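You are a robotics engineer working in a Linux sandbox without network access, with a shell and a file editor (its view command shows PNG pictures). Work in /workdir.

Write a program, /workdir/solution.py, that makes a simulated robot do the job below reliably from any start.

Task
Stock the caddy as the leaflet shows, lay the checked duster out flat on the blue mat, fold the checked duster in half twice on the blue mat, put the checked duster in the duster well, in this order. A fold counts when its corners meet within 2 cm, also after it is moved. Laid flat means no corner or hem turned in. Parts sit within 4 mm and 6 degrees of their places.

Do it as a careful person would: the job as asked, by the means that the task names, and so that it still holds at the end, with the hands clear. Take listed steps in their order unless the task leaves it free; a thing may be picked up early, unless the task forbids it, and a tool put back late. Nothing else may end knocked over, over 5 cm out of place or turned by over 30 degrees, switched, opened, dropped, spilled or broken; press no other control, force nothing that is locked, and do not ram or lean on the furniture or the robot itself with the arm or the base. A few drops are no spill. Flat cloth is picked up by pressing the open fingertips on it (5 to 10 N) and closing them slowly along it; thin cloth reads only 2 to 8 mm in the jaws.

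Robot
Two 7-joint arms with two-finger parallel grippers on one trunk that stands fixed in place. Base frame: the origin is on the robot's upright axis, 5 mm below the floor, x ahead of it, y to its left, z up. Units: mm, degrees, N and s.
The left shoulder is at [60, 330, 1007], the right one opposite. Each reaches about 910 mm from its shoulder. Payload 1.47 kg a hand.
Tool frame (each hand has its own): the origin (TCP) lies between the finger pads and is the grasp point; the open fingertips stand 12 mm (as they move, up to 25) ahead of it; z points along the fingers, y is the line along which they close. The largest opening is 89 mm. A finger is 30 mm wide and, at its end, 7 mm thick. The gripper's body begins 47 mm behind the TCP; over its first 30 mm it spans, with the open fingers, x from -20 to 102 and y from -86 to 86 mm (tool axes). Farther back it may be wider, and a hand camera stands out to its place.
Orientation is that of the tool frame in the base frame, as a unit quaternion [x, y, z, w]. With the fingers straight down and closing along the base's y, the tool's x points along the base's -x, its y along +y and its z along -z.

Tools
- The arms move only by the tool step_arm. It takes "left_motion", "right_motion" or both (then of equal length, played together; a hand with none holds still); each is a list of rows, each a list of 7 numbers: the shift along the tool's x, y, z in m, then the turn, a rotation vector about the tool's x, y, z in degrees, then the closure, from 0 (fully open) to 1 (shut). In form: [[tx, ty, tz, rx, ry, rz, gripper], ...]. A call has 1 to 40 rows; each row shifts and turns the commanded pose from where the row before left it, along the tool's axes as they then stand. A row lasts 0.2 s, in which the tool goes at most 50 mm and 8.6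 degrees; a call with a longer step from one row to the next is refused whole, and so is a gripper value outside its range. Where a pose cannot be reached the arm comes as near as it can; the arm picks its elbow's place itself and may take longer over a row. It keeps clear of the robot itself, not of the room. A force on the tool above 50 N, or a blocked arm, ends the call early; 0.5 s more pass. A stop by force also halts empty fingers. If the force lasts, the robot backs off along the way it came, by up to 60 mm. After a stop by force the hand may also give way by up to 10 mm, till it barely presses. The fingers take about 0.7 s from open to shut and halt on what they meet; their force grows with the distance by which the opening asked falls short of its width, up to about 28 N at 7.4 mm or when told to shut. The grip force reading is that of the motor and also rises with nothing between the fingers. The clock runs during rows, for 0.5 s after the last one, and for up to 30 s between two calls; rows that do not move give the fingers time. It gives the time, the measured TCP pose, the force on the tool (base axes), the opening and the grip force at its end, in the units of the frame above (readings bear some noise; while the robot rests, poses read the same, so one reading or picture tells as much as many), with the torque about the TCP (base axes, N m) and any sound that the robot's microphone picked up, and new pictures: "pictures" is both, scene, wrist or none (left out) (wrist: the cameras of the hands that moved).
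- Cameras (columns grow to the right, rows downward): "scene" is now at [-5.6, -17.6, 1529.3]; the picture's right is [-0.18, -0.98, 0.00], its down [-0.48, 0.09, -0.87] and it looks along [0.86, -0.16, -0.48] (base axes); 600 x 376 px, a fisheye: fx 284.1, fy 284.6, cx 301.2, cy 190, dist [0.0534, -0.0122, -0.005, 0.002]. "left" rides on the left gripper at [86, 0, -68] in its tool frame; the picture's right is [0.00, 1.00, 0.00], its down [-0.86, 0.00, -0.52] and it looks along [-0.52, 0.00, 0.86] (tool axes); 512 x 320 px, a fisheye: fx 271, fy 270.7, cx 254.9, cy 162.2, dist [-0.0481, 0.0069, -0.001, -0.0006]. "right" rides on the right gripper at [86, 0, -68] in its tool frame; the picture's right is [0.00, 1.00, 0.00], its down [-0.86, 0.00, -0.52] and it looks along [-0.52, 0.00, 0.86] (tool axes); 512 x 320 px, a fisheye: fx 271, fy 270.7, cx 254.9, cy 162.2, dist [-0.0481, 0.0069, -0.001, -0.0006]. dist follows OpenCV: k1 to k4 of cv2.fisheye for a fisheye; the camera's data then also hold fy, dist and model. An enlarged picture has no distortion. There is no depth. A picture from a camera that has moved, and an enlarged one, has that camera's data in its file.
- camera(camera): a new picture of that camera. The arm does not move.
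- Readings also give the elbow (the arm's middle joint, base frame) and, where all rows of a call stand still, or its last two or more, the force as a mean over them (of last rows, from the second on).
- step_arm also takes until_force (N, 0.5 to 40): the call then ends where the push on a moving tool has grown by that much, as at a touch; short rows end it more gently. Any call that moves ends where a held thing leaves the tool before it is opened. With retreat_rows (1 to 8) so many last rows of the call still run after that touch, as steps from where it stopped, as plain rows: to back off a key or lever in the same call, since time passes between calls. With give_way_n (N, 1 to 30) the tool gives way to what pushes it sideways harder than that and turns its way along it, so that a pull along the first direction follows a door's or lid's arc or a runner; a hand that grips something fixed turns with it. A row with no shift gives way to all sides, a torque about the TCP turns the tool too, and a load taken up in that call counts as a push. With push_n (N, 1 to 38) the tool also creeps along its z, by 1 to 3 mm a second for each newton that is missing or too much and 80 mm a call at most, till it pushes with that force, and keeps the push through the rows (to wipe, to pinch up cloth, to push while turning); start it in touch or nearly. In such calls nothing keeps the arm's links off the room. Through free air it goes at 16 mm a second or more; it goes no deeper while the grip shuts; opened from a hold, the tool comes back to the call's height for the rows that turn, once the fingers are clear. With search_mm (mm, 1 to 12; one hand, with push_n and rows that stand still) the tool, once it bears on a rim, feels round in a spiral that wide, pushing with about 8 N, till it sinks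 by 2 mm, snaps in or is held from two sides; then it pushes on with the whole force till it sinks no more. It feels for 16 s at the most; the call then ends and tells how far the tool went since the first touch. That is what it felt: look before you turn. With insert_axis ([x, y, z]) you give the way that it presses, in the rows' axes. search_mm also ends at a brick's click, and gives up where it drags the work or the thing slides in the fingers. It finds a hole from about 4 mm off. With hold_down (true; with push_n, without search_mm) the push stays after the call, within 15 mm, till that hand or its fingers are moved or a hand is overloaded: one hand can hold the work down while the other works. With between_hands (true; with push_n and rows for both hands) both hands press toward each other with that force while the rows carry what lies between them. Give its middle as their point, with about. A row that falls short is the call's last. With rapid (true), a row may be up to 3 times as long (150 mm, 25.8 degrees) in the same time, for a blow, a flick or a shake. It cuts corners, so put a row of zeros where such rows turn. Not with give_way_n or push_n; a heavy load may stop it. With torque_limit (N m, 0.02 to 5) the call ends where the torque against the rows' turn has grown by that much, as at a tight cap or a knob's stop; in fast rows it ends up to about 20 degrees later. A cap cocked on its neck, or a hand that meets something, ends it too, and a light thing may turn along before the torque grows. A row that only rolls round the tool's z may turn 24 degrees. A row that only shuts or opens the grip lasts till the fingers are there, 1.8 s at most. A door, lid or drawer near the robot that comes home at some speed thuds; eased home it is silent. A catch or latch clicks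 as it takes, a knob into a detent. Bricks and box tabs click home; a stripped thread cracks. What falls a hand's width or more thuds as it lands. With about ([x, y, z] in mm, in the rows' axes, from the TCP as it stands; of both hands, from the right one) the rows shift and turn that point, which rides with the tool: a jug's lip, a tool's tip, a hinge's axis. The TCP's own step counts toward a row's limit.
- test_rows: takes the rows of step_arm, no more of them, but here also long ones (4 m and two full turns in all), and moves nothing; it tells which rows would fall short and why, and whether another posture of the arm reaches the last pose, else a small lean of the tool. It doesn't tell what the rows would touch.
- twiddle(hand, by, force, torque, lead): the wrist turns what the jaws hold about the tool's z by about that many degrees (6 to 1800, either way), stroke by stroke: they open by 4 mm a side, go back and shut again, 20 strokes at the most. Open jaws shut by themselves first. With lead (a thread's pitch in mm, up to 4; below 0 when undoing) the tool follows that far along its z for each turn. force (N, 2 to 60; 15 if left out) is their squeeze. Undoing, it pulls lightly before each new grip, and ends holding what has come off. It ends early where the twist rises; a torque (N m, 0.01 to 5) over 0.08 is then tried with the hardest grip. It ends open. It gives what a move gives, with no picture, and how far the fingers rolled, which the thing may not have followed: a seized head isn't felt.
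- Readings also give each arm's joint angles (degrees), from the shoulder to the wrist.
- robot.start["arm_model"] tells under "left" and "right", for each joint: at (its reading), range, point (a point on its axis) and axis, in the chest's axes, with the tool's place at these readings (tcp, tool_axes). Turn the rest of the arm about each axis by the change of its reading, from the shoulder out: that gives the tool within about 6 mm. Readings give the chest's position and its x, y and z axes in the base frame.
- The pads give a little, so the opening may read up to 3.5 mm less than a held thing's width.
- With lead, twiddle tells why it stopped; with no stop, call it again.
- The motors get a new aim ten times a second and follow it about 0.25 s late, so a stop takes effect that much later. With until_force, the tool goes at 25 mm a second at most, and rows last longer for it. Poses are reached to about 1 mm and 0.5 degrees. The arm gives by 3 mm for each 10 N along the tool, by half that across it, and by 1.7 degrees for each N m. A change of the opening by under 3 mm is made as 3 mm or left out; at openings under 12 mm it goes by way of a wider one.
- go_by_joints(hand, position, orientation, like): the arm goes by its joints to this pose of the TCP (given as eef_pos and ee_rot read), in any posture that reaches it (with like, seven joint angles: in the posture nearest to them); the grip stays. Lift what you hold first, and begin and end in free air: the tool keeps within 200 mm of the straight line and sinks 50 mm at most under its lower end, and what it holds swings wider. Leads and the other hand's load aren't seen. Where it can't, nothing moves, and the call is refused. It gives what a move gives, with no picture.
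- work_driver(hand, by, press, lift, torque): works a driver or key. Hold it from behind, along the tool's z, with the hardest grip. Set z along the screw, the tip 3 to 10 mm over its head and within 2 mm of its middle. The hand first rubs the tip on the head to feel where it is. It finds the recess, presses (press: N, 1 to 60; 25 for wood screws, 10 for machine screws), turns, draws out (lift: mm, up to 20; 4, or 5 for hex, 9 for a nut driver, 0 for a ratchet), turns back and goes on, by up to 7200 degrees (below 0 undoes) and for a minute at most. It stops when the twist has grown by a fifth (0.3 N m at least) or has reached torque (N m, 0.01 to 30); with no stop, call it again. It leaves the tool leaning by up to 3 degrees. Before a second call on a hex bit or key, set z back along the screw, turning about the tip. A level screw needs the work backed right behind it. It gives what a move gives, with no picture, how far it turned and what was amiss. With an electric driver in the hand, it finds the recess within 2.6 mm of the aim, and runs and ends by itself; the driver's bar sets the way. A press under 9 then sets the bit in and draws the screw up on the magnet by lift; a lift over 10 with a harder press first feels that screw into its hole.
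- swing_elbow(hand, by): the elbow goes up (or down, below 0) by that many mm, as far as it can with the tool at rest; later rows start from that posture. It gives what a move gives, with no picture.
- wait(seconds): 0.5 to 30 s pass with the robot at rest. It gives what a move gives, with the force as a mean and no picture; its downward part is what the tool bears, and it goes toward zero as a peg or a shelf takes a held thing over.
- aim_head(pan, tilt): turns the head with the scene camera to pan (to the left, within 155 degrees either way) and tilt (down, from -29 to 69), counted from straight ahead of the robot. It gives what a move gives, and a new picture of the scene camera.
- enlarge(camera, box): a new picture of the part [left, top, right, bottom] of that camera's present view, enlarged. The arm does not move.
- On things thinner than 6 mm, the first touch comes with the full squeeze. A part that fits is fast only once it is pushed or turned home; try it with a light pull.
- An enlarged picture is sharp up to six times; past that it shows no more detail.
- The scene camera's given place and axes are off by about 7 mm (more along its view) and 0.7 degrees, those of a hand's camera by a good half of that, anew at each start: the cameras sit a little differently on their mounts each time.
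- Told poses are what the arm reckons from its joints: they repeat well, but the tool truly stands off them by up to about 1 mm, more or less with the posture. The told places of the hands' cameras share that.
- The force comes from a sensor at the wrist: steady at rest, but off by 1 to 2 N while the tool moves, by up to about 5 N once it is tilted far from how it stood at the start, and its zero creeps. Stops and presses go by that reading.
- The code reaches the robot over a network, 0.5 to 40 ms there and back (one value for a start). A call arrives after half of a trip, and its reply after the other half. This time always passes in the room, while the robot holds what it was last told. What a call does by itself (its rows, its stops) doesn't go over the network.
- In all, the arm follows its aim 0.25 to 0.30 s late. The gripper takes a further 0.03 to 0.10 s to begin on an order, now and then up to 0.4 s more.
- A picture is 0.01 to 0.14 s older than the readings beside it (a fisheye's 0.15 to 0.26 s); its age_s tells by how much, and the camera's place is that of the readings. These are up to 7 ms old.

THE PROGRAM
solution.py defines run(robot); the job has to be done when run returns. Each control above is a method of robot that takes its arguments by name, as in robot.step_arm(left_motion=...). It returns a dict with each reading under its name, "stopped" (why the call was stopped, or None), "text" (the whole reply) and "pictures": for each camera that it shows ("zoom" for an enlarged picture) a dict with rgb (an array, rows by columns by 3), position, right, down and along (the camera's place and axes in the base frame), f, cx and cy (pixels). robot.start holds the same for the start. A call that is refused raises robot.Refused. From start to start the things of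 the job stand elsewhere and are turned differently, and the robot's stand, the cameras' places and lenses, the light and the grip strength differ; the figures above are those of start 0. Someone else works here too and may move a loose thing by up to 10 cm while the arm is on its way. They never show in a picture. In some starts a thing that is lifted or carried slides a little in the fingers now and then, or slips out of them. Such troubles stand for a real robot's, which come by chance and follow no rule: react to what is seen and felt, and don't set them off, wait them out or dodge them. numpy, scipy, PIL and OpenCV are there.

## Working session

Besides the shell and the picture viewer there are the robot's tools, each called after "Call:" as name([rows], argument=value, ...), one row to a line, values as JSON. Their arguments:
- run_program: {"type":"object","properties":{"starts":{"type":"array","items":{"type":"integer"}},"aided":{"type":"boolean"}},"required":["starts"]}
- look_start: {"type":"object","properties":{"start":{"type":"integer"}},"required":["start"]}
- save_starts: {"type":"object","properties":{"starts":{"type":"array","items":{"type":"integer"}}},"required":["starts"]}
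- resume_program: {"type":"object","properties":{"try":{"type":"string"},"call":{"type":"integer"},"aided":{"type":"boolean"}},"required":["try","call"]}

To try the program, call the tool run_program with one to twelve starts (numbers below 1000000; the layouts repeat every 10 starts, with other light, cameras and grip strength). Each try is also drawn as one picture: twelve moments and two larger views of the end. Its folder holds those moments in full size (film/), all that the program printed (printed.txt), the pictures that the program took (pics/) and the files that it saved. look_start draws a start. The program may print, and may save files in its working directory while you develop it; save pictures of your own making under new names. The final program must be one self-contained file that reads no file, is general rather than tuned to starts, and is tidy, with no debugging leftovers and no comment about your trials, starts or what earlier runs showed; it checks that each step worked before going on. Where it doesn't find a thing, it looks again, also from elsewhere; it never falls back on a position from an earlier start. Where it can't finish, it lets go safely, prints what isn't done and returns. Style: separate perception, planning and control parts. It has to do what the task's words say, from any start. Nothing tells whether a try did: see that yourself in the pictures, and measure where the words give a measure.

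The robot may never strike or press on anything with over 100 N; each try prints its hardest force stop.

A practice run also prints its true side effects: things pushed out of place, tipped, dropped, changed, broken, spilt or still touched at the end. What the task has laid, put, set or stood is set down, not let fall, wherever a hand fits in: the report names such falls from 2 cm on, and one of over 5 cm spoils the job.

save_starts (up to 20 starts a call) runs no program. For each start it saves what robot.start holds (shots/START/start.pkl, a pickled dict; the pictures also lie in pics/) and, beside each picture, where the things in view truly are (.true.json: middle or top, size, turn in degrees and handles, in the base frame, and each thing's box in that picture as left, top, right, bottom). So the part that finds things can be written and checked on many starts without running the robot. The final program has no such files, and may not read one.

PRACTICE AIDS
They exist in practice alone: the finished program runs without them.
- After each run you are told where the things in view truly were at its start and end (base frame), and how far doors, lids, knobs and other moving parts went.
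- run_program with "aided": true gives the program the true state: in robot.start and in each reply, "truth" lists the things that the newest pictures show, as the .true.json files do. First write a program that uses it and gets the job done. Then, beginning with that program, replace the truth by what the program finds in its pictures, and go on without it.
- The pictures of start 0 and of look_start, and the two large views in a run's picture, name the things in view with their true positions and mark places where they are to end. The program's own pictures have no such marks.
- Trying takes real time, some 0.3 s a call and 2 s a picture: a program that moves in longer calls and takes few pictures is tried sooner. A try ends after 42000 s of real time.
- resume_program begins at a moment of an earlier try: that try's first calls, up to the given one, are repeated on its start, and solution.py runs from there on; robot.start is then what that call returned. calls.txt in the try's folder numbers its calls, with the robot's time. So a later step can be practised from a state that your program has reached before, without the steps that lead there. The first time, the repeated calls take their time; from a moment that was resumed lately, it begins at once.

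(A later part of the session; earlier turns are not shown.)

```bash
cd /workdir && cat src/p1_base.py src/p2_models.py
```

```text
"""Stock a blackboard caddy, then spread, fold and stow the checked duster.

Lengths are in mm and angles in degrees, in the robot's base frame unless said otherwise.
The file has five parts: models of the things, perception, planning, control and the job.
"""
import contextlib
import functools
import itertools
from dataclasses import dataclass

import cv2
import numpy as np
from scipy import ndimage
from scipy.spatial.transform import Rotation

# ======================================================================================
# Geometry and models of the things
# ======================================================================================

UP = np.array([0.0, 0.0, 1.0])
HANDS = ("left", "right")


class Trouble(Exception):
    """A step did not work out as planned."""


def vec(*values):
    return np.array(values, float)


def norm(v):
    return np.linalg.norm(v, axis=-1)


def unit(v):
    v = np.asarray(v, float)
    return v / np.maximum(norm(v), 1e-9)[..., None]


def wrap(angle, period=360.0):
    return (angle + period / 2) % period - period / 2


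def heading(v):
    return float(np.degrees(np.arctan2(v[1], v[0])))


def toward(angle):
    """The level unit vector with this heading."""
    return vec(np.cos(np.radians(angle)), np.sin(np.radians(angle)), 0)


def at_height(point, z):
    return vec(point[0], point[1], z)


def turn(rotvec):
    return cv2.Rodrigues(np.radians(np.asarray(rotvec, float)))[0]


def turn_z(angle):
    return turn([0, 0, angle])


def angle_between(a, b):
    """The angle between two rotation matrices."""
    return float(np.degrees(np.arccos(np.clip((np.trace(a.T @ b) - 1) / 2, -1, 1))))


class Pose:
    """A rigid frame: origin p and axes R (columns). Calling it maps points out of the frame."""

    def __init__(self, p=(0, 0, 0), R=None):
        self.p = np.array(p, float)
        self.R = np.eye(3) if R is None else np.array(R, float)

    def __call__(self, points):
        return np.asarray(points, float) @ self.R.T + self.p

    def __mul__(self, other):
        return Pose(self(other.p), self.R @ other.R)

    def local(self, points):
        return (np.asarray(points, float) - self.p) @ self.R

    def inverse(self):
        return Pose(-self.p @ self.R, self.R.T)

    def shifted(self, shift):
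        return Pose(self.p + shift, self.R)

    def nudged(self, change):
        """This frame after a shift and a turn (six numbers) along its own axes."""
        return self * Pose(change[:3], turn(change[3:]))

    def slid(self, change):
        """This frame after a shift along the base's axes and a turn about the vertical."""
        return Pose(self.p + change[:3], turn_z(change[3]) @ self.R)

    @property
    def yaw(self):
        return heading(self.R[:, 0])


@dataclass
class Box:
    pose: Pose
    size: np.ndarray
    kind: str = ""

    @staticmethod
    def spanning(xs, ys, zs, kind=""):
        span = np.array([xs, ys, zs], float)
        return Box(Pose(span.mean(1)), np.ptp(span, axis=1), kind)

    def placed(self, frame):
        return Box(frame * self.pose, self.size, self.kind)

    def corners(self):
        return self.pose(np.array(list(itertools.product((-0.5, 0.5), repeat=3))) * self.size)

    def distance(self, points):
        """Signed distance of points from the surface, negative inside."""
        out = np.abs(self.pose.local(points)) - self.size / 2
        return norm(np.maximum(out, 0)) + np.minimum(out.max(-1), 0)

    def hit(self, origin, rays):
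        """How far each ray runs before it enters the box; infinite where it misses."""
        start, way = self.pose.local(origin), rays @ self.pose.R
        way = np.where(np.abs(way) < 1e-9, 1e-9, way)
        a, b = (-self.size / 2 - start) / way, (self.size / 2 - start) / way
        enter, leave = np.minimum(a, b).max(-1), np.maximum(a, b).min(-1)
        return np.where((enter < leave) & (enter > 0), enter, np.inf)

    def edge_points(self, spacing):
        """Points along the twelve edges, and the edges' directions there."""
        points, directions = [], []
        for axis in range(3):
            count = max(1, int(self.size[axis] / spacing))
            for signs in itertools.product((-0.5, 0.5), repeat=2):
                row = np.tile(np.insert(signs, axis, 0.0), (count, 1))
                row[:, axis] = (np.arange(count) + 1) / (count + 1) - 0.5
                points.append(row * self.size)
                directions.append(np.tile(self.pose.R[:, axis], (count, 1)))
        return self.pose(np.vstack(points)), np.vstack(directions)

    def face_points(self, spacing):
        """Points spread over the six faces, and the outward directions there."""
        points, normals = [], []
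        for axis, side in itertools.product(range(3), (-1, 1)):
            spans = [np.linspace(-s / 2, s / 2, 2 * max(int(s / spacing), 1) + 1)[1::2] for s in self.size]
            spans[axis] = [side * self.size[axis] / 2]
            points.append(np.array(list(itertools.product(*spans))))
            normals.append(np.tile(side * self.pose.R[:, axis], (len(points[-1]), 1)))
        return self.pose(np.vstack(points)), np.vstack(normals)


@dataclass
class Rim:
    """A level rectangle that shows as an edge: its inside (sign 1) or outside (-1) has the mark."""
    centre: tuple
    size: tuple
    mark: str
    sign: int = 1
    leeway: float = 0.03
    sides: tuple = ((0, -1), (1, -1), (1, 1), (0, 1))

    def points(self):
        """Points along the sides, and the outward directions there."""
        points, outward = [], []
        for axis, side in self.sides:
            length = self.size[1 - axis]
            row = np.zeros((int(1.5 * np.sqrt(length)), 3))
            row[:, axis] = side * self.size[axis] / 2
            row[:, 1 - axis] = np.linspace(-1, 1, len(row)) * (length / 2 - 5)
            points.append(row + self.centre)
            outward.append(np.tile(side * np.eye(3)[axis], (len(row), 1)))
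        return np.vstack(points), np.vstack(outward)


@dataclass
class Model:
    """A thing that lies level: its boxes, how much each of their colours tells, and its rims."""
    boxes: list
    weights: dict
    rims: list


def walls(centre, inner, thickness, height, kind):
    """The four walls round a rectangular pocket."""
    (x, y), a, b, t = centre, inner[0] / 2, inner[1] / 2, thickness
    return ([Box.spanning((x + s * a, x + s * (a + t)), (y - b - t, y + b + t), (0, height), kind) for s in (-1, 1)]
            + [Box.spanning((x - a, x + a), (y + s * b, y + s * (b + t)), (0, height), kind) for s in (-1, 1)])


# Colours after white balance: hue, its spread, least and most saturation.
COLOURS = {
    "green": (150, 48, 0.10, 1.2),
    "mat": (215, 32, 0.28, 1.2),
    "blue": (210, 26, 0.24, 1.2),
    "pink": (342, 33, 0.14, 0.66),
    "yellow": (53, 17, 0.48, 1.2),
    "white": (0, 360, -1.0, 0.24),
    "red": (0, 21, 0.55, 1.2),
    "wood": (28, 16, 0.26, 0.78),
}
MOUNT_DEVIATION = (5, 5, 5, 0.6, 0.6, 0.6)
QUARTER_TURNS = Rotation.create_group("O").as_matrix().round()

# The caddy's frame lies in the middle of the duster well's floor, x away from the robot, y to the sockets.
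SOCKETS = {"blue": (76, 214.5), "pink": (24, 214.5), "yellow": (-28, 214.5), "white": (-80, 214.5)}
TRAY, BORE = (45.3, 137.2), (-68, 137.2)
WELL_SIZE, WELL_HEIGHT, SOCKET_HEIGHT, TRAY_HEIGHT, BORE_HEIGHT = 212, 29.6, 23.3, 12, 30
BOARD_LEVEL, TABLE_LEVEL = -5, -16
CADDY = [Box.spanning((-111, 111), (-111, 253), (BOARD_LEVEL, 0), "green"),
         *walls(BORE, (17.5, 17.5), 9, BORE_HEIGHT, "green"),
         *walls((0, 0), (WELL_SIZE, WELL_SIZE), 5, WELL_HEIGHT, "green"),
         *walls(TRAY, (113.5, 39.5), 3.5, TRAY_HEIGHT, "green"),
         *(wall for colour, at in SOCKETS.items() for wall in walls(at, (26.2, 60.2), 3.6, SOCKET_HEIGHT, colour))]
CADDY_RIMS = [Rim((0, 0, WELL_HEIGHT), (222, 222), "green"), Rim((*BORE, BORE_HEIGHT), (35.5, 35.5), "bright"),
              *(Rim((*at, SOCKET_HEIGHT), size, "bright", sign) for at in SOCKETS.values()
                for size, sign in (((33.4, 67.4), 1), ((26.2, 60.2), -1)))]
MAT_SIZE = vec(380, 480)
CADDY_MODEL = Model(CADDY, {"green": 1, "blue": 2, "pink": 2, "yellow": 2}, CADDY_RIMS)
# The mat's far end is left out, because the leaflet may stand on it.
MAT_MODEL = Model([Box.spanning((-190, 100), (-240, 240), (-0.1, 0), "mat"), Box.spanning((100, 125), (-260, 260), (-0.1, 0))],
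                  {"mat": 1}, [Rim((0, 0, 0), MAT_SIZE, "mat", leeway=0, sides=Rim.sides[:3])])
# The board under the caddy, with the chalk holder's stand and the cleats that the cartons come between.
STAND = (-20, -155)
BOARD = [Box.spanning((-218, 122), (-179, 321), (TABLE_LEVEL, BOARD_LEVEL)),
         *(wall.placed(Pose(BOARD_LEVEL * UP)) for wall in walls(STAND, (18, 18), 9, 24, "")),
         *(Box(Pose([x, y, -1]), vec(7, 34, 8)) for x in (-189, -156) for y in (15, 103, 191, 279))]


@dataclass(eq=False)
class Part:
    """A box-shaped part. Its frame lies in its middle with z up; mark is its dark label or felt.

    Where the fingers have no room beside its seat, it slides down the last bit inside the seat's walls.
    """
    name: str
    colour: str
    size: np.ndarray
    place: tuple
    mouth: float
    mark: Box = None
    rounding: float = 0.0
    slide: float = 0.0
    spins = (0, 180)

    def box(self, pose):
        return Box(pose, self.size)

    def seat(self, caddy):
        return caddy * Pose([*self.place, self.size[2] / 2])

    def usual_poses(self, caddy):
        """Where it is worth looking first, because walls hide much of the part there."""
        return [self.seat(caddy)]

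    def is_seated(self, pose, caddy):
        offset = self.seat(caddy).inverse() * pose
        return norm(offset.p) < 3.5 and min(angle_between(offset.R, turn_z(spin)) for spin in self.spins) < 5

    def height(self, R):
        return float(np.abs(R[2]) @ self.size)

    def edges(self):
        return Box(Pose(), self.size - self.rounding).edge_points(4)

    def faces(self):
        return Box(Pose(), self.size).face_points(4)

    def contour(self, eye):
        """Points and directions of the edges that face the eye, all in the part's frame."""
        points, directions = self.edges
        seen = Box(Pose(), self.size - self.rounding).hit(eye, unit(points - eye)) > norm(points - eye) - 0.3
        return points[seen], directions[seen]

    def skin(self, eye):
        """Points on the faces that turn to the eye, weighted by their apparent area."""
        points, normals = self.faces
        weights = np.sum(unit(eye - points) * normals, -1)
        return points[weights > 0.12], weights[weights > 0.12]

    def lookalikes(self, pose):
        """The poses in which the part fills the same space."""
        return [pose * Pose(R=R) for R in QUARTER_TURNS if np.allclose(np.abs(R) @ self.size, self.size)]

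    def ways_to_lie(self):
        """One turn for each shape that it can show at rest, with its length along x unless it stands."""
        shapes = {tuple(np.abs(R) @ self.size): R for R in QUARTER_TURNS}
        return [R for (x, y, _), R in shapes.items() if x >= y]


class Rod(Part):
    """The chalk holder: a round red body with a white stick of chalk at its upper end."""
    spins = tuple(range(0, 360, 15))
    profile = ((-52, 27, 38, 38.1, 52), (8, 8, 6.2, 4.9, 4.9))

    def contour(self, eye):
        side = unit(np.cross(eye, UP))
        away = np.cross(side, UP) * np.sign(eye[2])
        heights = np.r_[np.arange(-48, 36, 4.0), 43, 46, 49]
        radii = np.interp(heights, *self.profile)
        points = [np.outer(heights, UP) + s * np.outer(radii, side) for s in (-1, 1)]
        directions = [np.tile(UP, (2 * len(heights), 1))]
        arc = np.radians(np.linspace(-55, 55, 7))
        for height, radius in ((51.5, 4.6), (-51.5, -7.7)):
            points.append(height * UP + radius * (np.outer(np.cos(arc), away) + np.outer(np.sin(arc), side)))
            directions.append(np.outer(np.cos(arc), side) - np.outer(np.sin(arc), away))
        return np.vstack(points), np.vstack(directions)

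    def skin(self, eye):
        points = np.vstack([8 * toward(heading(eye) + a) + np.outer(range(-48, 30, 4), UP) for a in (-35, 0, 35)])
        return points, np.ones(len(points))

    def usual_poses(self, caddy):
        return [self.seat(caddy), caddy * Pose([*STAND, BOARD_LEVEL + self.size[2] / 2])]

    def is_seated(self, pose, caddy):
        return norm(pose.p - self.seat(caddy).p) < 4 and pose.R[2, 2] > np.cos(np.radians(6))

    def lookalikes(self, pose):
        return [pose]

    def ways_to_lie(self):
        return [turn([0, angle, 0]) for angle in (0, 90, -90)]


CARTON_LABEL = Box.spanning((-13, 13), (-23, 23), (12, 35))
# In the order of the leaflet's steps; within a step the farther place comes first.
PARTS = [*(Part(f"{colour} carton", colour, vec(24, 58, 85), at, SOCKET_HEIGHT, CARTON_LABEL)
           for colour, at in SOCKETS.items()),
         Part("board rubber", "wood", vec(110, 36, 36), TRAY, TRAY_HEIGHT,
              Box.spanning((-56, 56), (-19, 19), (-19, -7)), rounding=1.0, slide=10.0),
         Rod("chalk holder", "red", vec(16, 16, 104), BORE, BORE_HEIGHT)]

# The side of the square duster as it lies loosely spread.
DUSTER_SIZE = 285.0
MAX_OPENING = 89.0
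CAMERA_PLACE = vec(86, 0, -68)


def leaflet_boxes(foot):
    """The room that the leaflet may take in the mat's frame, leaning back from x = foot."""
    return [Box.spanning((foot + (z - 15) / 2, 450), (-260, 330), (0, z)) for z in range(15, 271, 15)]


def fingertip_lead(opening):
    """How far the fingertips stand ahead of the TCP."""
    return float(np.interp(opening, (0, 25, 45, 70, 89), (25, 24.5, 22.5, 18, 12)))


def hand_boxes(opening):
    """A hand's shape in its tool frame."""
    tip, gap, boxes = fingertip_lead(opening), opening / 2, []
    for s in (-1, 1):
        boxes += [Box.spanning((-15, 15), (s * gap, s * (gap + 11)), (tip - 38, tip), "finger"),
                  Box(Pose([0, s * (gap + 22), tip - 62], turn([35 * s, 0, 0])), vec(26, 16, 52), "finger"),
                  Box.spanning((-8, 8), (0, s * (gap + 42)), (tip - 95, tip - 77))]
    return boxes + [Box.spanning((-23, 23), (-50, 50), (-90, -45)), Box.spanning((-38, 38), (-48, 48), (-250, -90)),
                    Box.spanning((-56, -30), (-18, 18), (-117, -75)), Box.spanning((66, 107), (-18, 18), (-97, -57))]


@functools.lru_cache(maxsize=None)
def hand_points(opening):
    """Points all over a hand's surface in its tool frame, with some room round all but the fingers."""
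    points = []
    for box in hand_boxes(opening):
        size, spacing = (box.size, 5) if box.kind == "finger" else (box.size + 10, 10)
        grid = np.array(list(itertools.product(*(np.linspace(-1, 1, int(s / spacing) + 2) for s in size))))
        points.append(box.pose(grid[np.abs(grid).max(1) == 1] * size / 2))
    return np.vstack(points)


# A nearly shut hand as balls (x, y, z, radius) in its tool frame.
HAND_BALLS = np.array([(0, 0, 5, 24), (0, -25, -45, 32), (0, 25, -45, 32), (0, 0, -90, 48), (0, 0, -140, 48),
                       (0, 0, -195, 48), (0, 0, -247, 52), (-43, 0, -96, 26), (86, 0, -77, 28)], float)
ARM_RADIUS = 52.0
```

```bash
cd /workdir && cat src/p4_parts.py
```

```text
# ======================================================================================
# Perception: the parts
# ======================================================================================

SURE, LIKELY = 0.76, 0.55


def seen_edges(part, view, pose, others):
    """The points of the part's edges that the view shows (in the part's frame), their pixels and the normals there."""
    points, directions = part.contour(pose.local(view.pose.p))
    seen = view.sees(pose(points), others)
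    return points[seen], *edge_normals(view, pose(points[seen]), directions[seen] @ pose.R.T)


def fit_part(part, views, pose_of, prior, others, reaches):
    """Fits pose_of(x) to the edges in the views, searching within each of reaches (mm) in turn."""
    x = np.zeros(len(prior))
    for reach in reaches:
        pose, marks = pose_of(x), []
        for view in views:
            points, pixels, normals = seen_edges(part, view, pose, others)
            scale = view.scale_at(pose.p)
            found, contrast = find_edges(view, pixels, normals, max(2.0, reach * scale))
            clear = contrast > 0.015
            marks.append((view, points[clear], found[clear], normals[clear] / np.sqrt(scale)))

        def misses(y):
            moved = pose_of(y)
            return np.concatenate([np.sum((v.project(moved(p)) - f) * n, -1) for v, p, f, n in marks])

        x = solve(misses, x, prior, max(1.2, reach), rounds=2)
    return pose_of(x)


def colour_match(part, view, pose, others):
    """How much of the part's skin shows its colour, and how much darker its mark is (None if hidden)."""
    local, weights = part.skin(pose.local(view.pose.p))
    weights = weights * view.sees(pose(local), others)
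    pixels = view.project(pose(local))
    marked = part.mark.distance(local) < 0 if part.mark else np.zeros(len(local), bool)
    if weights[~marked].sum() < 8:
        return 0.0, None
    fill = np.average(sample(view.likeness(part.colour), pixels), weights=weights * ~marked)
    if weights[marked].sum() < 4:
        return fill, None
    value = sample(view.value, pixels)
    return fill, 1 - np.percentile(value[marked & (weights > 0)], 40) / (np.median(value[~marked & (weights > 0)]) + 1)


def edge_match(part, view, pose, others):
    """The share of the part's visible edges that the picture shows."""
    _, pixels, normals = seen_edges(part, view, pose, others)
    slack = max(1.2, (0.7 + part.rounding / 2) * view.scale_at(pose.p))
    found, contrast = find_edges(view, pixels, normals, 2 * slack)
    shown = np.clip(contrast / 0.015 - 0.7, 0, 1) * (norm(found - pixels) < slack)
    return shown.sum() / max(len(pixels), 0.5 * len(part.contour(pose.local(view.pose.p))[0]))


def judge_part(part, views, pose, others, like=None):
    """Picks the way up that the part's mark shows, and scores the pose from 0 to 1."""
    def looks(option):
        matches = [colour_match(part, view, option, others) for view in views]
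        darker = [d for _, d in matches if d is not None]
        return np.mean([f for f, _ in matches]) * (np.interp(np.mean(darker), (0.1, 0.6), (0.5, 1)) if darker else 0.9)

    def preference(option):
        if like is None:
            return 0.06 * option.R[2, 2]
        return 0.1 * option.R[:, 2] @ like.R[:, 2] + 0.01 * option.R[:, 0] @ like.R[:, 0]

    colour, pose = max(((looks(o), o) for o in part.lookalikes(pose)), key=lambda c: c[0] + preference(c[1]))
    return colour * np.mean([edge_match(part, view, pose, others) for view in views]), pose


def resting_turns(part):
    """The turns in which the part may lie: level, or with one end propped up."""
    return [turn_z(yaw) @ turn([0, tilt, 0]) @ R for R in part.ways_to_lie() for yaw in np.arange(0, 180, 7.5)
            for tilt in ((0,) if part.height(R) > part.size.max() - 1 else (0, -13, 13))]


def edge_layers(view, shrink):
    """How strongly the shrunken picture shows an edge, in one layer for every 15 degrees of its normal."""
    picture = np.log(cv2.resize(view.rgb, None, fx=shrink, fy=shrink, interpolation=cv2.INTER_AREA) + 15)
    across, down = (cv2.Sobel(picture, cv2.CV_32F, *order) for order in ((1, 0), (0, 1)))
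    slopes = np.array([norm(across * c + down * s) for c, s, _ in map(toward, range(0, 180, 15))], np.float32)
    strength = np.clip(2 * (slopes - 1.5 * np.roll(slopes, 6, 0)), 0, 1)
    return (ndimage.maximum_filter(strength, (1, 3, 3)) * 2 + strength) / 3


def sightings(part, view, ground):
    """Slides the part's shape over the view in each resting turn; gives (score, turn, pixel), the best first."""
    level = ground.level + 25
    shrink = 0.6 / float(view.scale_at(view.on_level(view.centre, level)))
    colour = cv2.resize(view.likeness(part.colour), None, fx=shrink, fy=shrink, interpolation=cv2.INTER_AREA)
    colour *= ground.bears(view.on_level(np.indices(colour.shape[::-1]).T / shrink, ground.level))
    tile, border, found = 56, 70, []
    layers = np.pad([*edge_layers(view, shrink), colour], ((0, 0), (border, border + tile), (border, border + tile)))
    tiles = np.lib.stride_tricks.sliding_window_view(layers, (tile, tile), axis=(1, 2))
    turns = resting_turns(part)

    def mean_over(layer, offsets):
        cells = np.rint(np.clip(offsets * shrink, -border, border)).astype(int) + border + corner
        return tiles[layer, cells[:, 1], cells[:, 0]].mean(0)

    for corner in map(np.array, itertools.product(range(0, colour.shape[1], tile), range(0, colour.shape[0], tile))):
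        if mean_over(-1, np.zeros((1, 2))).sum() < 25:
            continue
        pixel = (corner + tile / 2) / shrink
        middle = view.on_level(pixel, level)
        for R in turns:
            pose = Pose(middle, R)
            points, directions = (a[::2] for a in part.contour(pose.local(view.pose.p)))
            pixels, normals = edge_normals(view, pose(points), directions @ R.T)
            edges = mean_over(np.rint(np.arctan2(normals[:, 1], normals[:, 0]) * 12 / np.pi).astype(int) % 12, pixels - pixel)
            skin = part.skin(pose.local(view.pose.p))[0]
            fill = mean_over(-1, view.project(pose(skin[::len(skin) // 23 + 1])) - pixel)
            _, score, _, place = cv2.minMaxLoc(edges * np.minimum(fill, 0.75))
            found.append((score, R, (corner + place + 0.5) / shrink - 0.5))
    return sorted(found, key=lambda sighting: -sighting[0])


def gaps_below(part, pose, ground):
    """How far each half of the part hovers above the ground. Its outermost 3.5 mm are not counted."""
    core = pose(part.faces[0] * (1 - 7 / part.size))
    lengthwise = pose.R[:, (part.size * (1 - np.abs(pose.R[2]))).argmax()]
    return [ground.clearance(core[side * (core - pose.p) @ lengthwise >= 0]) - 3.5 for side in (1, -1)]


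def resting_guesses(part, view, ground, count=10):
    """The likeliest distinct poses, each as far along its line of sight as the ground lets it lie."""
    kept = []
    for _, R, pixel in sightings(part, view, ground):
        shape = R * part.size @ R.T + 20 * isinstance(part, Rod) * np.outer(R[:, 2], UP)
        if all(norm(pixel - other) > 8 or np.abs(shape - known).max() > 14 for other, known, _ in kept):
            poses = [Pose(view.on_level(pixel, ground.level + part.height(R) / 2 + rise), R) for rise in range(50)]
            kept.append((pixel, shape, next((p for p in poses if min(gaps_below(part, p, ground)) > -0.5), poses[0])))
        if len(kept) == count:
            break
    return [pose for _, _, pose in kept]


def refine_part(part, views, pose, others, like=None):
    """Fits a pose that is near the truth; gives its score and the pose. One view alone leaves the height as it is."""
    others = [box for box in others if box.distance(pose.p) < 160]
    prior = (4, 4, 0.2, 0.7, 0.7, 4) if len(views) == 1 else (4, 4, 3, 2, 2, 4)
    fitted = fit_part(part, views, lambda x: Pose(pose.p + x[:3], turn(x[3:]) @ pose.R), prior, others, (5, 3, 2, 1))
    return judge_part(part, views, fitted, others, like)


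def search_part(part, views, ground, others):
    """Looks for a part in any resting pose in the first view; gives the best score and pose over all views.

    It counts against a pose if the part would not be borne at both ends, or would be perched on something.
    """
    results = [(0.0, None)]
    for guess in resting_guesses(part, views[0], ground):
        score, pose = refine_part(part, views, guess, others)
        unborne = np.abs(gaps_below(part, pose, ground)).max() - 3
        perched = pose.p[2] - part.height(pose.R) / 2 - ground.level + TABLE_LEVEL
        results.append((score - 0.01 * np.clip(unborne, 0, 12) - 0.01 * np.clip(perched + 3, 0, 8), pose))
    return max(results, key=lambda result: result[0])


def find_part(part, views, hints, ground, others):
    """A part's score and pose: at one of the hinted poses if the views bear that out, else wherever it is found."""
    best = max([(0.0, None), *(refine_part(part, views, hint, others, like=hint) for hint in hints)], key=lambda r: r[0])
    for first in range(len(views)):
        if best[0] < SURE:
            score, pose = search_part(part, views[first:] + views[:first], ground, others)
            best = (score, pose) if score > best[0] + 0.03 else best
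    return best


def held_part(part, view, tool, hold, others):
    """Where a part sits in the jaws (in the tool's frame), which may differ from hold by a slip along the pads."""
    results = []
    for slip in itertools.product((0, -7, 7), (0, 8), (0, -9, 9)):
        def pose_of(x):
            return tool * Pose(x[:3] + [slip[0], 0, slip[1]], turn(x[3:] + [0, slip[2], 0])) * hold

        pose = fit_part(part, [view], pose_of, (3, 0.3, 3, 0.2, 2, 0.2), others, (4, 2.5, 1.5, 1, 0.7))
        results.append((edge_match(part, view, pose, others) * colour_match(part, view, pose, others)[0], pose))
        if results[-1][0] > 0.75:
            break
    score, pose = max(results, key=lambda r: r[0])
    return score, tool.inverse() * pose
```

```bash
cd /workdir && cat src/p3_see.py
```

```text
# ======================================================================================
# Perception: pictures, edges and model fitting
# ======================================================================================

def told_pose(picture):
    axes = np.array([picture["right"], picture["down"], picture["along"]], float).T
    return Pose(picture["position"], Rotation.from_matrix(axes).as_matrix())


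def fisheye_pixel(lens, local):
    """Where a point in the camera's frame shows in its whole (fisheye) picture."""
    off_axis = np.arctan2(norm(local[:2]), local[2])
    radius = lens["f"] * off_axis * np.polyval([*lens.get("dist", [])[::-1], 1], off_axis ** 2)
    return vec(lens["cx"], lens["cy"]) + radius * unit(local[:2])


class View:
    """An enlarged (pinhole) picture with its camera's pose, corrected for the mounting error."""

    def __init__(self, picture, mount=np.zeros(6), white=np.ones(3), screens=()):
        self.raw = picture["rgb"].astype(np.float32)
        self.told = told_pose(picture)
        self.f, self.centre = picture["f"], vec(picture["cx"], picture["cy"])
        self.screens = list(screens)
        self.correct(mount)
        self.balance(white)

    def correct(self, mount):
        self.pose = self.told.nudged(mount)

    def balance(self, white):
        self.rgb = self.raw / np.asarray(white, np.float32)
        hsv = cv2.cvtColor(cv2.GaussianBlur(self.rgb, (0, 0), 0.8), cv2.COLOR_RGB2HSV)
        self.hue, self.saturation, self.value = cv2.split(hsv)
        self.likenesses = {}

    def project(self, points):
        local = self.pose.local(points)
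        return self.centre + self.f * local[..., :2] / np.maximum(local[..., 2:], 1.0)

    def rays(self, pixels):
        flat = (np.asarray(pixels, float) - self.centre) / self.f
        return unit(np.concatenate([flat, np.ones_like(flat[..., :1])], -1) @ self.pose.R.T)

    def on_level(self, pixels, z):
        """Where the rays through these pixels meet the level z."""
        rays = self.rays(pixels)
        return self.pose.p + rays * ((z - self.pose.p[2]) / np.minimum(rays[..., 2:], -1e-3))

    def within(self, pixels, margin=3):
        limit = vec(*self.raw.shape[1::-1]) - 1 - margin
        return np.all((pixels > margin) & (pixels < limit), -1)

    def scale_at(self, points):
        """Pixels per mm."""
        return self.f / np.maximum(self.pose.local(points)[..., 2], 1.0)

    def sees(self, points, boxes=()):
        """Which points lie in the picture, hidden neither by the boxes nor by the hands."""
        offset = points - self.pose.p
        rays, reach = unit(offset), norm(offset)
        seen = self.within(self.project(points))
        for box in [*boxes, *self.screens]:
            seen &= box.hit(self.pose.p, rays) > reach - 0.5
        return seen

    def plan(self, image, frame, half, step):
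        """The image drawn onto the x-y plane of frame: rows run along x and columns along y."""
        shape = (2 * np.asarray(half) / step).astype(int) + 1
        basis = np.column_stack([frame.R[:, 1] * step, frame.R[:, 0] * step,
                                 frame([-half[0], -half[1], 0]) - self.pose.p])
        lens = np.array([[self.f, 0, self.centre[0]], [0, self.f, self.centre[1]], [0, 0, 1]])
        return cv2.warpPerspective(np.asarray(image, np.float32), lens @ self.pose.R.T @ basis,
                                   (int(shape[1]), int(shape[0])), flags=cv2.INTER_LINEAR | cv2.WARP_INVERSE_MAP)

    def likeness(self, colour):
        """How well each pixel matches a named colour, from 0 to 1."""
        if colour not in self.likenesses:
            hue, spread, low, high = COLOURS[colour]
            fit = np.minimum.reduce([(spread - np.abs(wrap(self.hue - hue))) / 6, (self.saturation - low) / 0.06,
                                     (high - self.saturation) / 0.06, (self.value - 8) / 6])
            self.likenesses[colour] = np.clip(0.5 + fit, 0, 1).astype(np.float32)
        return self.likenesses[colour]


def sample(image, pixels):
    """Interpolated values of an image at pixel positions of any shape."""
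    pixels = np.asarray(pixels, np.float32)
    flat = pixels.reshape(-1, 2)
    padded = np.zeros((len(flat) // 1024 + 1, 1024, 2), np.float32)
    padded.reshape(-1, 2)[:len(flat)] = flat
    values = cv2.remap(image, padded, None, cv2.INTER_LINEAR, borderMode=cv2.BORDER_REPLICATE)
    return values.reshape(-1, *image.shape[2:])[:len(flat)].reshape(pixels.shape[:-1] + image.shape[2:])


def white_point(view):
    """The camera's colour cast, taken from the bright, nearly grey surfaces in view."""
    pixels = cv2.GaussianBlur(view.raw, (0, 0), 2).reshape(-1, 3)
    darkest = pixels.min(1)
    grey = (darkest > 0.62 * pixels.max(1)) & (pixels.max(1) < 250)
    if grey.sum() < 500:
        return np.ones(3)
    bright = pixels[grey & (darkest > 0.7 * np.percentile(darkest[grey], 98))]
    return np.median(bright / bright.mean(1, keepdims=True), axis=0)


def edge_normals(view, points, directions):
    pixels = view.project(points)
    along = unit(view.project(points + directions) - pixels)
    return pixels, np.stack([-along[:, 1], along[:, 0]], -1)


def find_edges(view, pixels, normals, reach, inside=None, leeway=0.0):
    """Searches up to reach pixels along each normal for a colour step; gives its place and contrast.

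    With inside, a likeness picture, steps count by how far that likeness falls along the normal, plus leeway.
    """
    if len(pixels) == 0:
        return pixels, np.zeros(0)
    steps = np.arange(-np.ceil(reach) - 2, np.ceil(reach) + 2.1, 0.5)
    line = pixels[:, None] + steps[None, :, None] * normals[:, None]
    side = normals[:, None, ::-1] * [1, -1]
    profile = np.mean([sample(view.rgb, line + k * side) for k in (-2, -1, 0, 1, 2)], axis=0)
    slope = 2 * norm(ndimage.gaussian_filter1d(profile, 1.4, axis=1, order=1, mode="nearest"))
    peak = (slope >= np.roll(slope, 1, 1)) & (slope > np.roll(slope, -1, 1)) & (np.abs(steps) <= reach)
    score = np.sqrt(slope) * peak * np.exp(-0.7 * (steps / reach) ** 2)
    if inside is not None:
        like = sample(inside, line)
        score *= np.clip(np.roll(like, 4, 1) - np.roll(like, -4, 1), 0.0, 0.5) + leeway
    rows, best = np.arange(len(pixels)), np.clip(score.argmax(1), 1, len(steps) - 2)
    before, at, after = (slope[rows, best + k] for k in (-1, 0, 1))
    offset = steps[best] + np.clip(0.25 * (before - after) / np.minimum(before - 2 * at + after, -1e-6), -0.5, 0.5)
    contrast = (score[rows, best] > 0) * at / (norm(profile[rows, best]) + 40)
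    return pixels + offset[:, None] * normals, contrast


def solve(residuals, start, prior, scale, rounds=3):
    """Robust Gauss-Newton steps; each parameter is held near zero with its prior deviation."""
    x, hold = np.array(start, float), 1 / np.asarray(prior, float) ** 2
    for _ in range(rounds):
        r = residuals(x)
        slopes = np.stack([(residuals(x + 0.01 * e) - r) / 0.01 for e in np.eye(len(x))], -1)
        weighted = slopes.T / (1 + (r / scale) ** 2) ** 2
        x -= np.linalg.solve(weighted @ slopes + np.diag(hold), weighted @ r + hold * x)
    return x


class Outline:
    """Where the rims of a model were found in a view."""

    def __init__(self, view, frame, rims, reach, others=()):
        parts, self.expected = [], 0
        for rim in rims:
            points, outward = rim.points()
            seen = view.sees(frame(points), others)
            points, outward = points[seen], outward[seen]
            pixels, normals = edge_normals(view, frame(points), np.cross(outward, UP) @ frame.R.T)
            normals *= np.sign(np.sum(normals * (view.project(frame(points + outward)) - pixels), -1))[:, None]
            inside = np.log(view.value + 10) if rim.mark == "bright" else view.likeness(rim.mark)
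            found, contrast = find_edges(view, pixels, normals * rim.sign, reach, inside, rim.leeway)
            parts.append([part[contrast > 0.025] for part in (points, found, normals)])
            self.expected += len(points)
        self.view = view
        self.points, self.found, self.normals = map(np.vstack, zip(*parts))

    def misses(self, frame):
        return np.sum((self.view.project(frame(self.points)) - self.found) * self.normals, -1)

    def support(self, frame):
        """The share of the expected border that lies where the model puts it."""
        return float(np.sum(np.abs(self.misses(frame)) < 1.2)) / max(self.expected, 30)


def model_template(boxes, weights, ray, step):
    """How the boxes look along ray, drawn onto their frame's x-y plane: the borders of each weighted colour."""
    shadows = [(box.corners() - np.outer(box.corners()[:, 2], ray / ray[2]))[:, :2] for box in boxes]
    low, high = np.vstack(shadows).min(0) - 18, np.vstack(shadows).max(0) + 18
    owner = np.full(((high - low) / step).astype(int), -1, np.int16)
    for k in sorted(range(len(boxes)), key=lambda k: (boxes[k].pose.p[2] > 0, -boxes[k].pose.p @ ray)):
        cv2.fillConvexPoly(owner, cv2.convexHull((16 * (shadows[k] - low)[:, ::-1] / step).astype(np.int32)), k, shift=4)
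    kinds = np.array([box.kind for box in boxes] + ["ground"])[owner]
    layers = np.dstack([(kinds == colour) * np.float32(weight) for colour, weight in weights.items()])
    return (layers - ndimage.gaussian_filter(layers, (3, 3, 0))) * (kinds != "")[..., None], low


def match_model(view, model, around, half, heights, yaws):
    """The level frame near around at which the model best matches the view's patches of colour."""
    step, best = 3.0, (-np.inf, None)
    template, low = model_template(model.boxes, model.weights, -around.local(view.pose.p), step)
    patches = np.dstack([2 * view.likeness(colour) - 1 for colour in model.weights])
    for height, yaw in itertools.product(heights, yaws):
        frame = around.slid(vec(0, 0, height, yaw))
        scores = cv2.matchTemplate(view.plan(patches, frame, half, step), template, cv2.TM_CCORR)
        _, score, _, (column, row) = cv2.minMaxLoc(scores)
        if score > best[0]:
            best = score, frame * Pose([row * step - half[0] - low[0], column * step - half[1] - low[1], 0])
    return best[1]


def fit_model(view, frame, rims, reaches, prior=(30, 30, 30, 5), others=()):
    """Refines a level frame on one view's edges; gives it with its support."""
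    change = np.zeros(4)
    for reach in reaches:
        outline = Outline(view, frame.slid(change), rims, reach, others)
        change = solve(lambda x: outline.misses(frame.slid(x)), change, prior, reach / 1.5)
    return frame.slid(change), outline.support(frame.slid(change))


def locate_model(view, model, around, heights, yaws):
    """A model's frame as one view puts it: matched by colour, then fitted to the edges from several starts."""
    guess = match_model(view, model, around, (290, 360), heights, yaws)
    fits = []
    for shift in itertools.product((0, -5, 5), repeat=2):
        fits.append(fit_model(view, guess.slid(vec(*shift, 0, 0)), model.rims, (5, 3, 2) if any(shift) else (8, 5, 3, 2)))
        if fits[-1][1] > 0.85:
            break
    return max(fits, key=lambda fit: fit[1])


def fit_sights(views, models, seen_frames, frames, frame_prior):
    """Fits a camera's mounting error and a common shift of the frames; gives both, and their support.

    Each view shows a model that is presumed at its frame, and that this view alone puts at its seen frame.
    """
    def misses(x, outlines):
        for view in views:
            view.correct(x[:6])
        return np.concatenate([o.misses(frame.slid(x[6:])) for o, frame in zip(outlines, frames) if o])

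    alone = [Outline(view, seen, model.rims, 2) for view, seen, model in zip(views, seen_frames, models)]
    prior, results = (*MOUNT_DEVIATION, *frame_prior), []
    for doubted in (None, *alone):
        x, outlines = np.zeros(10), [None if outline is doubted else outline for outline in alone]
        for scale in (100, 8, 3):
            x = solve(lambda y: misses(y, outlines), x, prior, scale)
        for reach in (4, 3, 2, 2):
            misses(x, outlines)
            outlines = [Outline(v, frame.slid(x[6:]), m.rims, reach) for v, frame, m in zip(views, frames, models)]
            x = solve(lambda y: misses(y, outlines), x, prior, reach - 0.5)
        misses(x, outlines)
        results.append((x[:6], x[6:], min(o.support(frame.slid(x[6:])) for o, frame in zip(outlines, frames))))
        if results[-1][2] > 0.85:
            break
    return max(results, key=lambda result: result[2])


def calibrate(views, model, around, height_range):
    """A hand camera's mounting error, a model's frame and the support for both, from views in several postures."""
    fits = [locate_model(view, model, around, range(-height_range, height_range + 1, 8), (-2, 0, 2)) for view in views]
    best = max(fits, key=lambda fit: fit[1])[0]
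    frame = best if height_range else Pose([*best.p[:2], around.p[2]], best.R)
    mount, change, support = fit_sights(views, [model] * len(views), [seen for seen, _ in fits], [frame] * len(views),
                                        (30, 30, height_range + 0.05, 5))
    return mount, frame.slid(change), support


def fit_mount(views, models, frames):
    """A camera's mounting error and its support, from views of models at known frames."""
    seen = [locate_model(*sight, (-12, 0, 12), (-1, 0, 1))[0] for sight in zip(views, models, frames)]
    mount, _, support = fit_sights(views, models, seen, frames, (0.01,) * 4)
    return mount, support
```

```bash
cd /workdir && cat src/p6_plan.py src/p7_partplan.py
```

```text
# ======================================================================================
# Planning: what the arms can reach
# ======================================================================================

SHOULDERS = {"left": vec(60, 330, 1007), "right": vec(60, -330, 1007)}
FINGERS_DOWN = np.diag([1.0, -1.0, -1.0])


def leaning(lean):
    """The turn that leans downward fingers toward the level vector lean, by its length."""
    return turn([lean[1], -lean[0], 0])


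def tool_pose(p, yaw=0.0, lean=(0, 0)):
    """A tool pose whose camera side points along yaw."""
    return Pose(p, leaning(lean) @ turn_z(yaw) @ FINGERS_DOWN)


def azimuth(hand, point):
    return heading(point - SHOULDERS[hand])


def tool_coordinates(hand, pose, roll=0.0):
    """Position, yaw and lean of a tool pose, with the yaw that needs the wrist's roll nearest to roll."""
    along = pose.R[:, 2]
    lean = np.degrees(np.arccos(np.clip(-along[2], -1, 1))) * unit(along[:2])
    middle = azimuth(hand, pose.p) + roll
    return np.r_[pose.p, middle + wrap(heading(leaning(-lean) @ pose.R[:, 0]) - middle), lean]


def wrist_roll(hand, pose):
    return tool_coordinates(hand, pose)[3] - azimuth(hand, pose.p)


def wrist_place(hand, pose):
    along = pose.R[:, 2]
    flange = pose.p - 247 * along
    inward = SHOULDERS[hand] - flange
    return flange + 76 * unit(inward - (inward @ along) * along)


def spare_reach(hand, pose):
    """How much farther the arm could stretch at this tool pose; negative if it is out of reach."""
    return 640 - float(norm(wrist_place(hand, pose) - SHOULDERS[hand]))


def wrist_bend(hand, pose):
    """The angle from the tool up to the forearm; where it passes zero, the wrist flips over."""
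    arm = wrist_place(hand, pose) - SHOULDERS[hand]
    span = norm(arm)
    forearm = np.arcsin(arm[2] / span) - np.arccos(min((351 ** 2 + span ** 2 - 298 ** 2) / (2 * 351 * span), 1))
    return float(np.degrees(forearm - np.arctan2(pose.R[2, 2], pose.R[:2, 2] @ unit(arm[:2])))) - 13


def reachable(hand, pose):
    return spare_reach(hand, pose) >= 0 and wrist_bend(hand, pose) >= 8 and abs(wrist_roll(hand, pose)) <= 145


def within_reach(hand, pose):
    """The pose, leaned away from the shoulder by as little as brings it within reach."""
    for lean in range(0, 80, 2):
        leaned = Pose(pose.p, leaning(lean * toward(azimuth(hand, pose.p))) @ pose.R)
        if spare_reach(hand, leaned) >= 0:
            break
    return leaned


PARKED = {"left": tool_pose([540, 600, 1100]), "right": tool_pose([540, -590, 1100])}
PARKED_JOINTS = [-30, 15, 0, 80, 0, 85, -30]
CLEAR_OF_MAT = {"left": tool_pose([600, 400, 1080]), "right": PARKED["right"]}


class Relief:
    """The heights of the things on the table, as a map with a margin round each of them."""
    CORNER, CELL, SHAPE = vec(200, -800), 2.0, (520, 900)

    def __init__(self, mat, boxes, margin=4):
        self.mat, self.level = mat, mat.p[2]
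        self.heights = np.full(self.SHAPE, self.level, np.float32)
        for corners in sorted((box.corners() for box in boxes), key=lambda c: c[:, 2].max()):
            cells = 16 * (corners[:, :2] - self.CORNER)[:, ::-1] / self.CELL
            cv2.fillConvexPoly(self.heights, cv2.convexHull(cells.astype(np.int32)), corners[:, 2].max(), shift=4)
        across = 2 * int(margin / self.CELL) + 1
        self.heights = cv2.dilate(self.heights, cv2.getStructuringElement(cv2.MORPH_ELLIPSE, (across, across)))

    def bears(self, points):
        """Which points lie behind the table's front edge, which runs just before the mat."""
        return self.mat.local(points)[..., 0] > -MAT_SIZE[0] / 2 - 40

    def clearance(self, points):
        cells = np.clip(np.rint((points[..., :2] - self.CORNER) / self.CELL), 0, np.subtract(self.SHAPE, 1)).astype(int)
        return (points[..., 2] - self.heights[cells[..., 0], cells[..., 1]]).min(-1)

    def under_hand(self, pose, opening):
        """How far the hand could sink from this pose before it touches something."""
        return self.clearance(pose(hand_points(round(opening))))


@dataclass
class Option:
    """A pose that a hand could take, and how much speaks against it."""
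    hand: str
    pose: Pose
    cost: float

    def balls(self):
        """The hand and the arm as balls (x, y, z, radius)."""
        wrist, shoulder = wrist_place(self.hand, self.pose), SHOULDERS[self.hand]
        elbow = (wrist + shoulder) / 2 + UP * np.sqrt(max(325 ** 2 - norm(wrist - shoulder) ** 2 / 4, 0))
        return np.vstack([np.column_stack([self.pose(HAND_BALLS[:, :3]), HAND_BALLS[:, 3]]),
                          np.insert(np.linspace([wrist, shoulder], elbow, 6).reshape(-1, 3), 3, ARM_RADIUS, axis=1)])


def arm_gap(a, b, rise=0):
    """The least distance between two arms, with the first raised by rise."""
    return float((norm(a.balls[:, None, :3] + rise * UP - b.balls[:, :3]) - a.balls[:, None, 3] - b.balls[:, 3]).min())


def choose(options, rises=(0,)):
    """The cheapest choice of one option for each hand in which the arms keep clear of each other."""
    for choice in sorted(itertools.product(*options), key=lambda c: sum(option.cost for option in c)):
        if len(choice) == 1 or all(arm_gap(*choice, rise) > 20 for rise in rises):
            return {option.hand: option for option in choice}
    raise Trouble("the hands cannot get there")


def moving_order(starts, paths):
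    """Whether the hands best follow their paths together or one after the other, as groups of hands."""
    def room(order):
        stands, gaps = {hand: [Option(hand, starts[hand], 0)] for hand in HANDS}, []
        for group in order:
            for hand in group:
                knots = [tool_coordinates(hand, within_reach(hand, pose)) for pose in (starts[hand], *paths[hand])]
                stands[hand] = [Option(hand, tool_pose(c[:3], c[3], c[4:]), 0)
                                for a, b in zip(knots, knots[1:]) for c in np.linspace(a, b, 9)[1:]]
            gaps += [arm_gap(*(s[min(k, len(s) - 1)] for s in stands.values())) for k in range(len(stands[group[0]]))]
            stands = {hand: s[-1:] for hand, s in stands.items()}
        return np.minimum(np.array(gaps) - 70, 0).min()

    return max([[list(paths)], *([[hand] for hand in order] for order in itertools.permutations(paths))], key=room)


# ======================================================================================
# Planning: moving the parts
# ======================================================================================

PICK_SLACK, RELEASE_SLACK, STRAIGHT_RISE, MOST_TILT = 20, 6, 40, 58


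@dataclass(eq=False)
class Grasp:
    """The tool's pose in a part's frame, the width between the jaws, and how much speaks against it."""
    tool: Pose
    width: float
    cost: float


@dataclass
class Transfer:
    """One pick and place: the tool's pose at both ends, and the part's pose at the goal."""
    hand: str
    grasp: Grasp
    pick: Pose
    place: Pose
    goal: Pose
    cost: float


def grasps_along(part, closing, way):
    """The grasps with the fingers along way; good ones are well on the pads, near the middle, and not too deep."""
    body, width = part.box(Pose()), float(closing @ part.size)
    touched, enough = (Box.spanning((-2, 2), (-8, 8), (-52, 27)), 90) if isinstance(part, Rod) else (body, 600)
    R = np.column_stack([np.cross(closing, way), closing, way])
    tips = np.array(list(itertools.product(*(np.unique(np.linspace(-s / 2, s / 2, 11 + 2 * int(s / 40)))
                                             for s in part.size * (1 - closing)))))
    pads = tips[:, None] + np.array(list(itertools.product(range(-14, 15, 2), [0], range(-35, 0, 2)))) @ R.T
    on = touched.distance(pads) < 0
    cover = 4 * on.sum(1) / enough
    skin = (part.edges[0] - tips[:, None]) @ R
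    depth = np.where(np.abs(skin[..., 0]) < 12 - skin[..., 2] / 5, -skin[..., 2], 0).max(1)
    lever = norm((pads * on[..., None]).sum(1)) / np.maximum(on.sum(1), 1)
    costs = 70 * np.maximum(1 - cover, 0) + 0.15 * lever + 0.3 * np.abs(tips @ R[:, 0]) + np.maximum(depth - 32, 0)
    return [Grasp(Pose(tips[k] - fingertip_lead(width) * way, R), width, costs[k])
            for k in np.flatnonzero((cover > 0.38) & (depth < 50))]


@functools.lru_cache(maxsize=None)
def grasps_of(part):
    """All grasps of a part, their directions, and the corners of their fingertips."""
    axes = [1] if isinstance(part, Rod) else np.flatnonzero(part.size < MAX_OPENING - PICK_SLACK)
    grasps = [grasp for closing in np.eye(3)[axes] for angle in range(0, 360, 6)
              for grasp in grasps_along(part, closing, turn(angle * closing) @ np.roll(closing, 1))]
    corners = [g.tool([(x, side * (g.width / 2 + 9), fingertip_lead(g.width)) for x in (-15, 15) for side in (-1, 1)])
               for g in grasps]
    return grasps, np.array([grasp.tool.R[:, 2] for grasp in grasps]), np.array(corners)


def has_room(hand, tool, width, slack, relief):
    """Whether the hand can come straight down to this pose, and open and shut there."""
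    return (reachable(hand, tool.shifted(STRAIGHT_RISE * UP)) and reachable(hand, tool)
            and all(relief.under_hand(tool, opening) > 1 for opening in (width + slack, width)))


class Berth:
    """A pose in which a part rests or is to rest, and the ways in which the hands can hold it there."""

    def __init__(self, part, pose, relief, slack):
        self.part, self.pose, self.relief, self.slack = part, pose, relief, slack
        self.spun, self.known = [pose * Pose(R=turn_z(spin)) for spin in part.spins], {}
        _, ways, corners = grasps_of(part)
        self.tilts = np.min([np.where(relief.clearance(spun(corners)) > 1, np.degrees(np.arccos(-0.9999 * ways @ spun.R[2])), 180)
                             for spun in self.spun], axis=0)

    def hold(self, hand, grasp):
        """The hand's best option with this grasp, or None."""
        if (hand, grasp) not in self.known:
            tools = [tool for spun in self.spun if -(tool := spun * grasp.tool).R[2, 2] > np.cos(np.radians(MOST_TILT))]
            options = [Option(hand, tool, 0.08 * abs(wrist_roll(hand, tool)) + 0.3 * max(40 - spare, 0))
                       for tool in tools if (spare := spare_reach(hand, tool)) > 0]
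            self.known[hand, grasp] = next((option for option in sorted(options, key=lambda option: option.cost)
                                            if has_room(hand, option.pose, grasp.width, self.slack, self.relief)), None)
        return self.known[hand, grasp]


def seat_berth(part, caddy, relief):
    return Berth(part, part.seat(caddy).shifted(part.slide * UP), relief, RELEASE_SLACK)


def plan_transfer(start, goal):
    """The best single pick and place between two berths, or None."""
    grasps, best = grasps_of(start.part)[0], None
    costs = np.array([grasp.cost for grasp in grasps]) + (start.tilts ** 2 + goal.tilts ** 2) / 100
    for k in sorted(np.flatnonzero(np.maximum(start.tilts, goal.tilts) < MOST_TILT), key=costs.__getitem__):
        if best and best.cost < costs[k] + 5:
            break
        for hand in HANDS:
            place = goal.hold(hand, grasps[k])
            pick = place and start.hold(hand, grasps[k])
            if pick and (not best or costs[k] + pick.cost + place.cost < best.cost):
                best = Transfer(hand, grasps[k], pick.pose, place.pose, goal.pose, costs[k] + pick.cost + place.cost)
    return best


def stopovers(part, caddy, relief):
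    """Berths in the empty duster well, where a part can be put down for a new grip."""
    ups = {(round(R[2, 2]), round(part.height(R))): R for R in QUARTER_TURNS if not isinstance(part, Rod) or R[2, 0]}
    poses = [caddy * Pose([0, 15, part.height(R) / 2], turn_z(yaw) @ R) for R in ups.values()
             for yaw in range(0, 180 if R[2, 2] else 360, 45)]
    return [Berth(part, pose, relief, PICK_SLACK) for pose in poses if relief.clearance(pose(part.faces[0])) > -1]


def plan_stocking(part, pose, caddy, relief):
    """The first transfer of the shortest series that brings the part to its seat."""
    start, seat = Berth(part, pose, relief, PICK_SLACK), seat_berth(part, caddy, relief)
    reached, waiting = {seat: 0.0}, None
    for _ in range(4):
        firsts = [(t.cost + cost, t) for berth, cost in reached.items() if (t := plan_transfer(start, berth))]
        if firsts:
            return min(firsts, key=lambda first: first[0])[1]
        waiting = [berth for berth in waiting or stopovers(part, caddy, relief) if berth not in reached]
        onward = {berth: [t.cost + cost for known, cost in reached.items() if (t := plan_transfer(berth, known))]
                  for berth in waiting}
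        reached = {berth: min(costs) for berth, costs in onward.items() if costs}
    raise Trouble(f"the {part.name} cannot be gripped where it lies")


def carrying_height(hand, part, grasp, ends, relief):
    """The lowest height of the TCP at which the hand and the part pass over everything between two tool poses."""
    load = np.vstack([grasp.tool.local(part.faces[0]), hand_points(round(grasp.width))])
    level = max(end.p[2] for end in ends) + STRAIGHT_RISE
    knots = [tool_coordinates(hand, within_reach(hand, Pose(at_height(end.p, level + 60), end.R))) for end in ends]
    gap = min(relief.clearance(tool_pose(at_height(c, level), c[3], c[4:])(load)) for c in np.linspace(*knots, 40))
    return level + max(22 - gap, 0)


def resting_place(hand, part, hold, width, caddy, relief):
    """The most upright tool pose that puts a part down in the well, however it sits in the jaws."""
    tools = [spun * hold.inverse() for berth in stopovers(part, caddy, relief) for spun in berth.spun
             if has_room(hand, spun * hold.inverse(), width, RELEASE_SLACK, relief)]
    if not tools:
        raise Trouble(f"the {part.name} sits askew in the jaws")
    return min(tools, key=lambda tool: tool.R[2, 2])
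```

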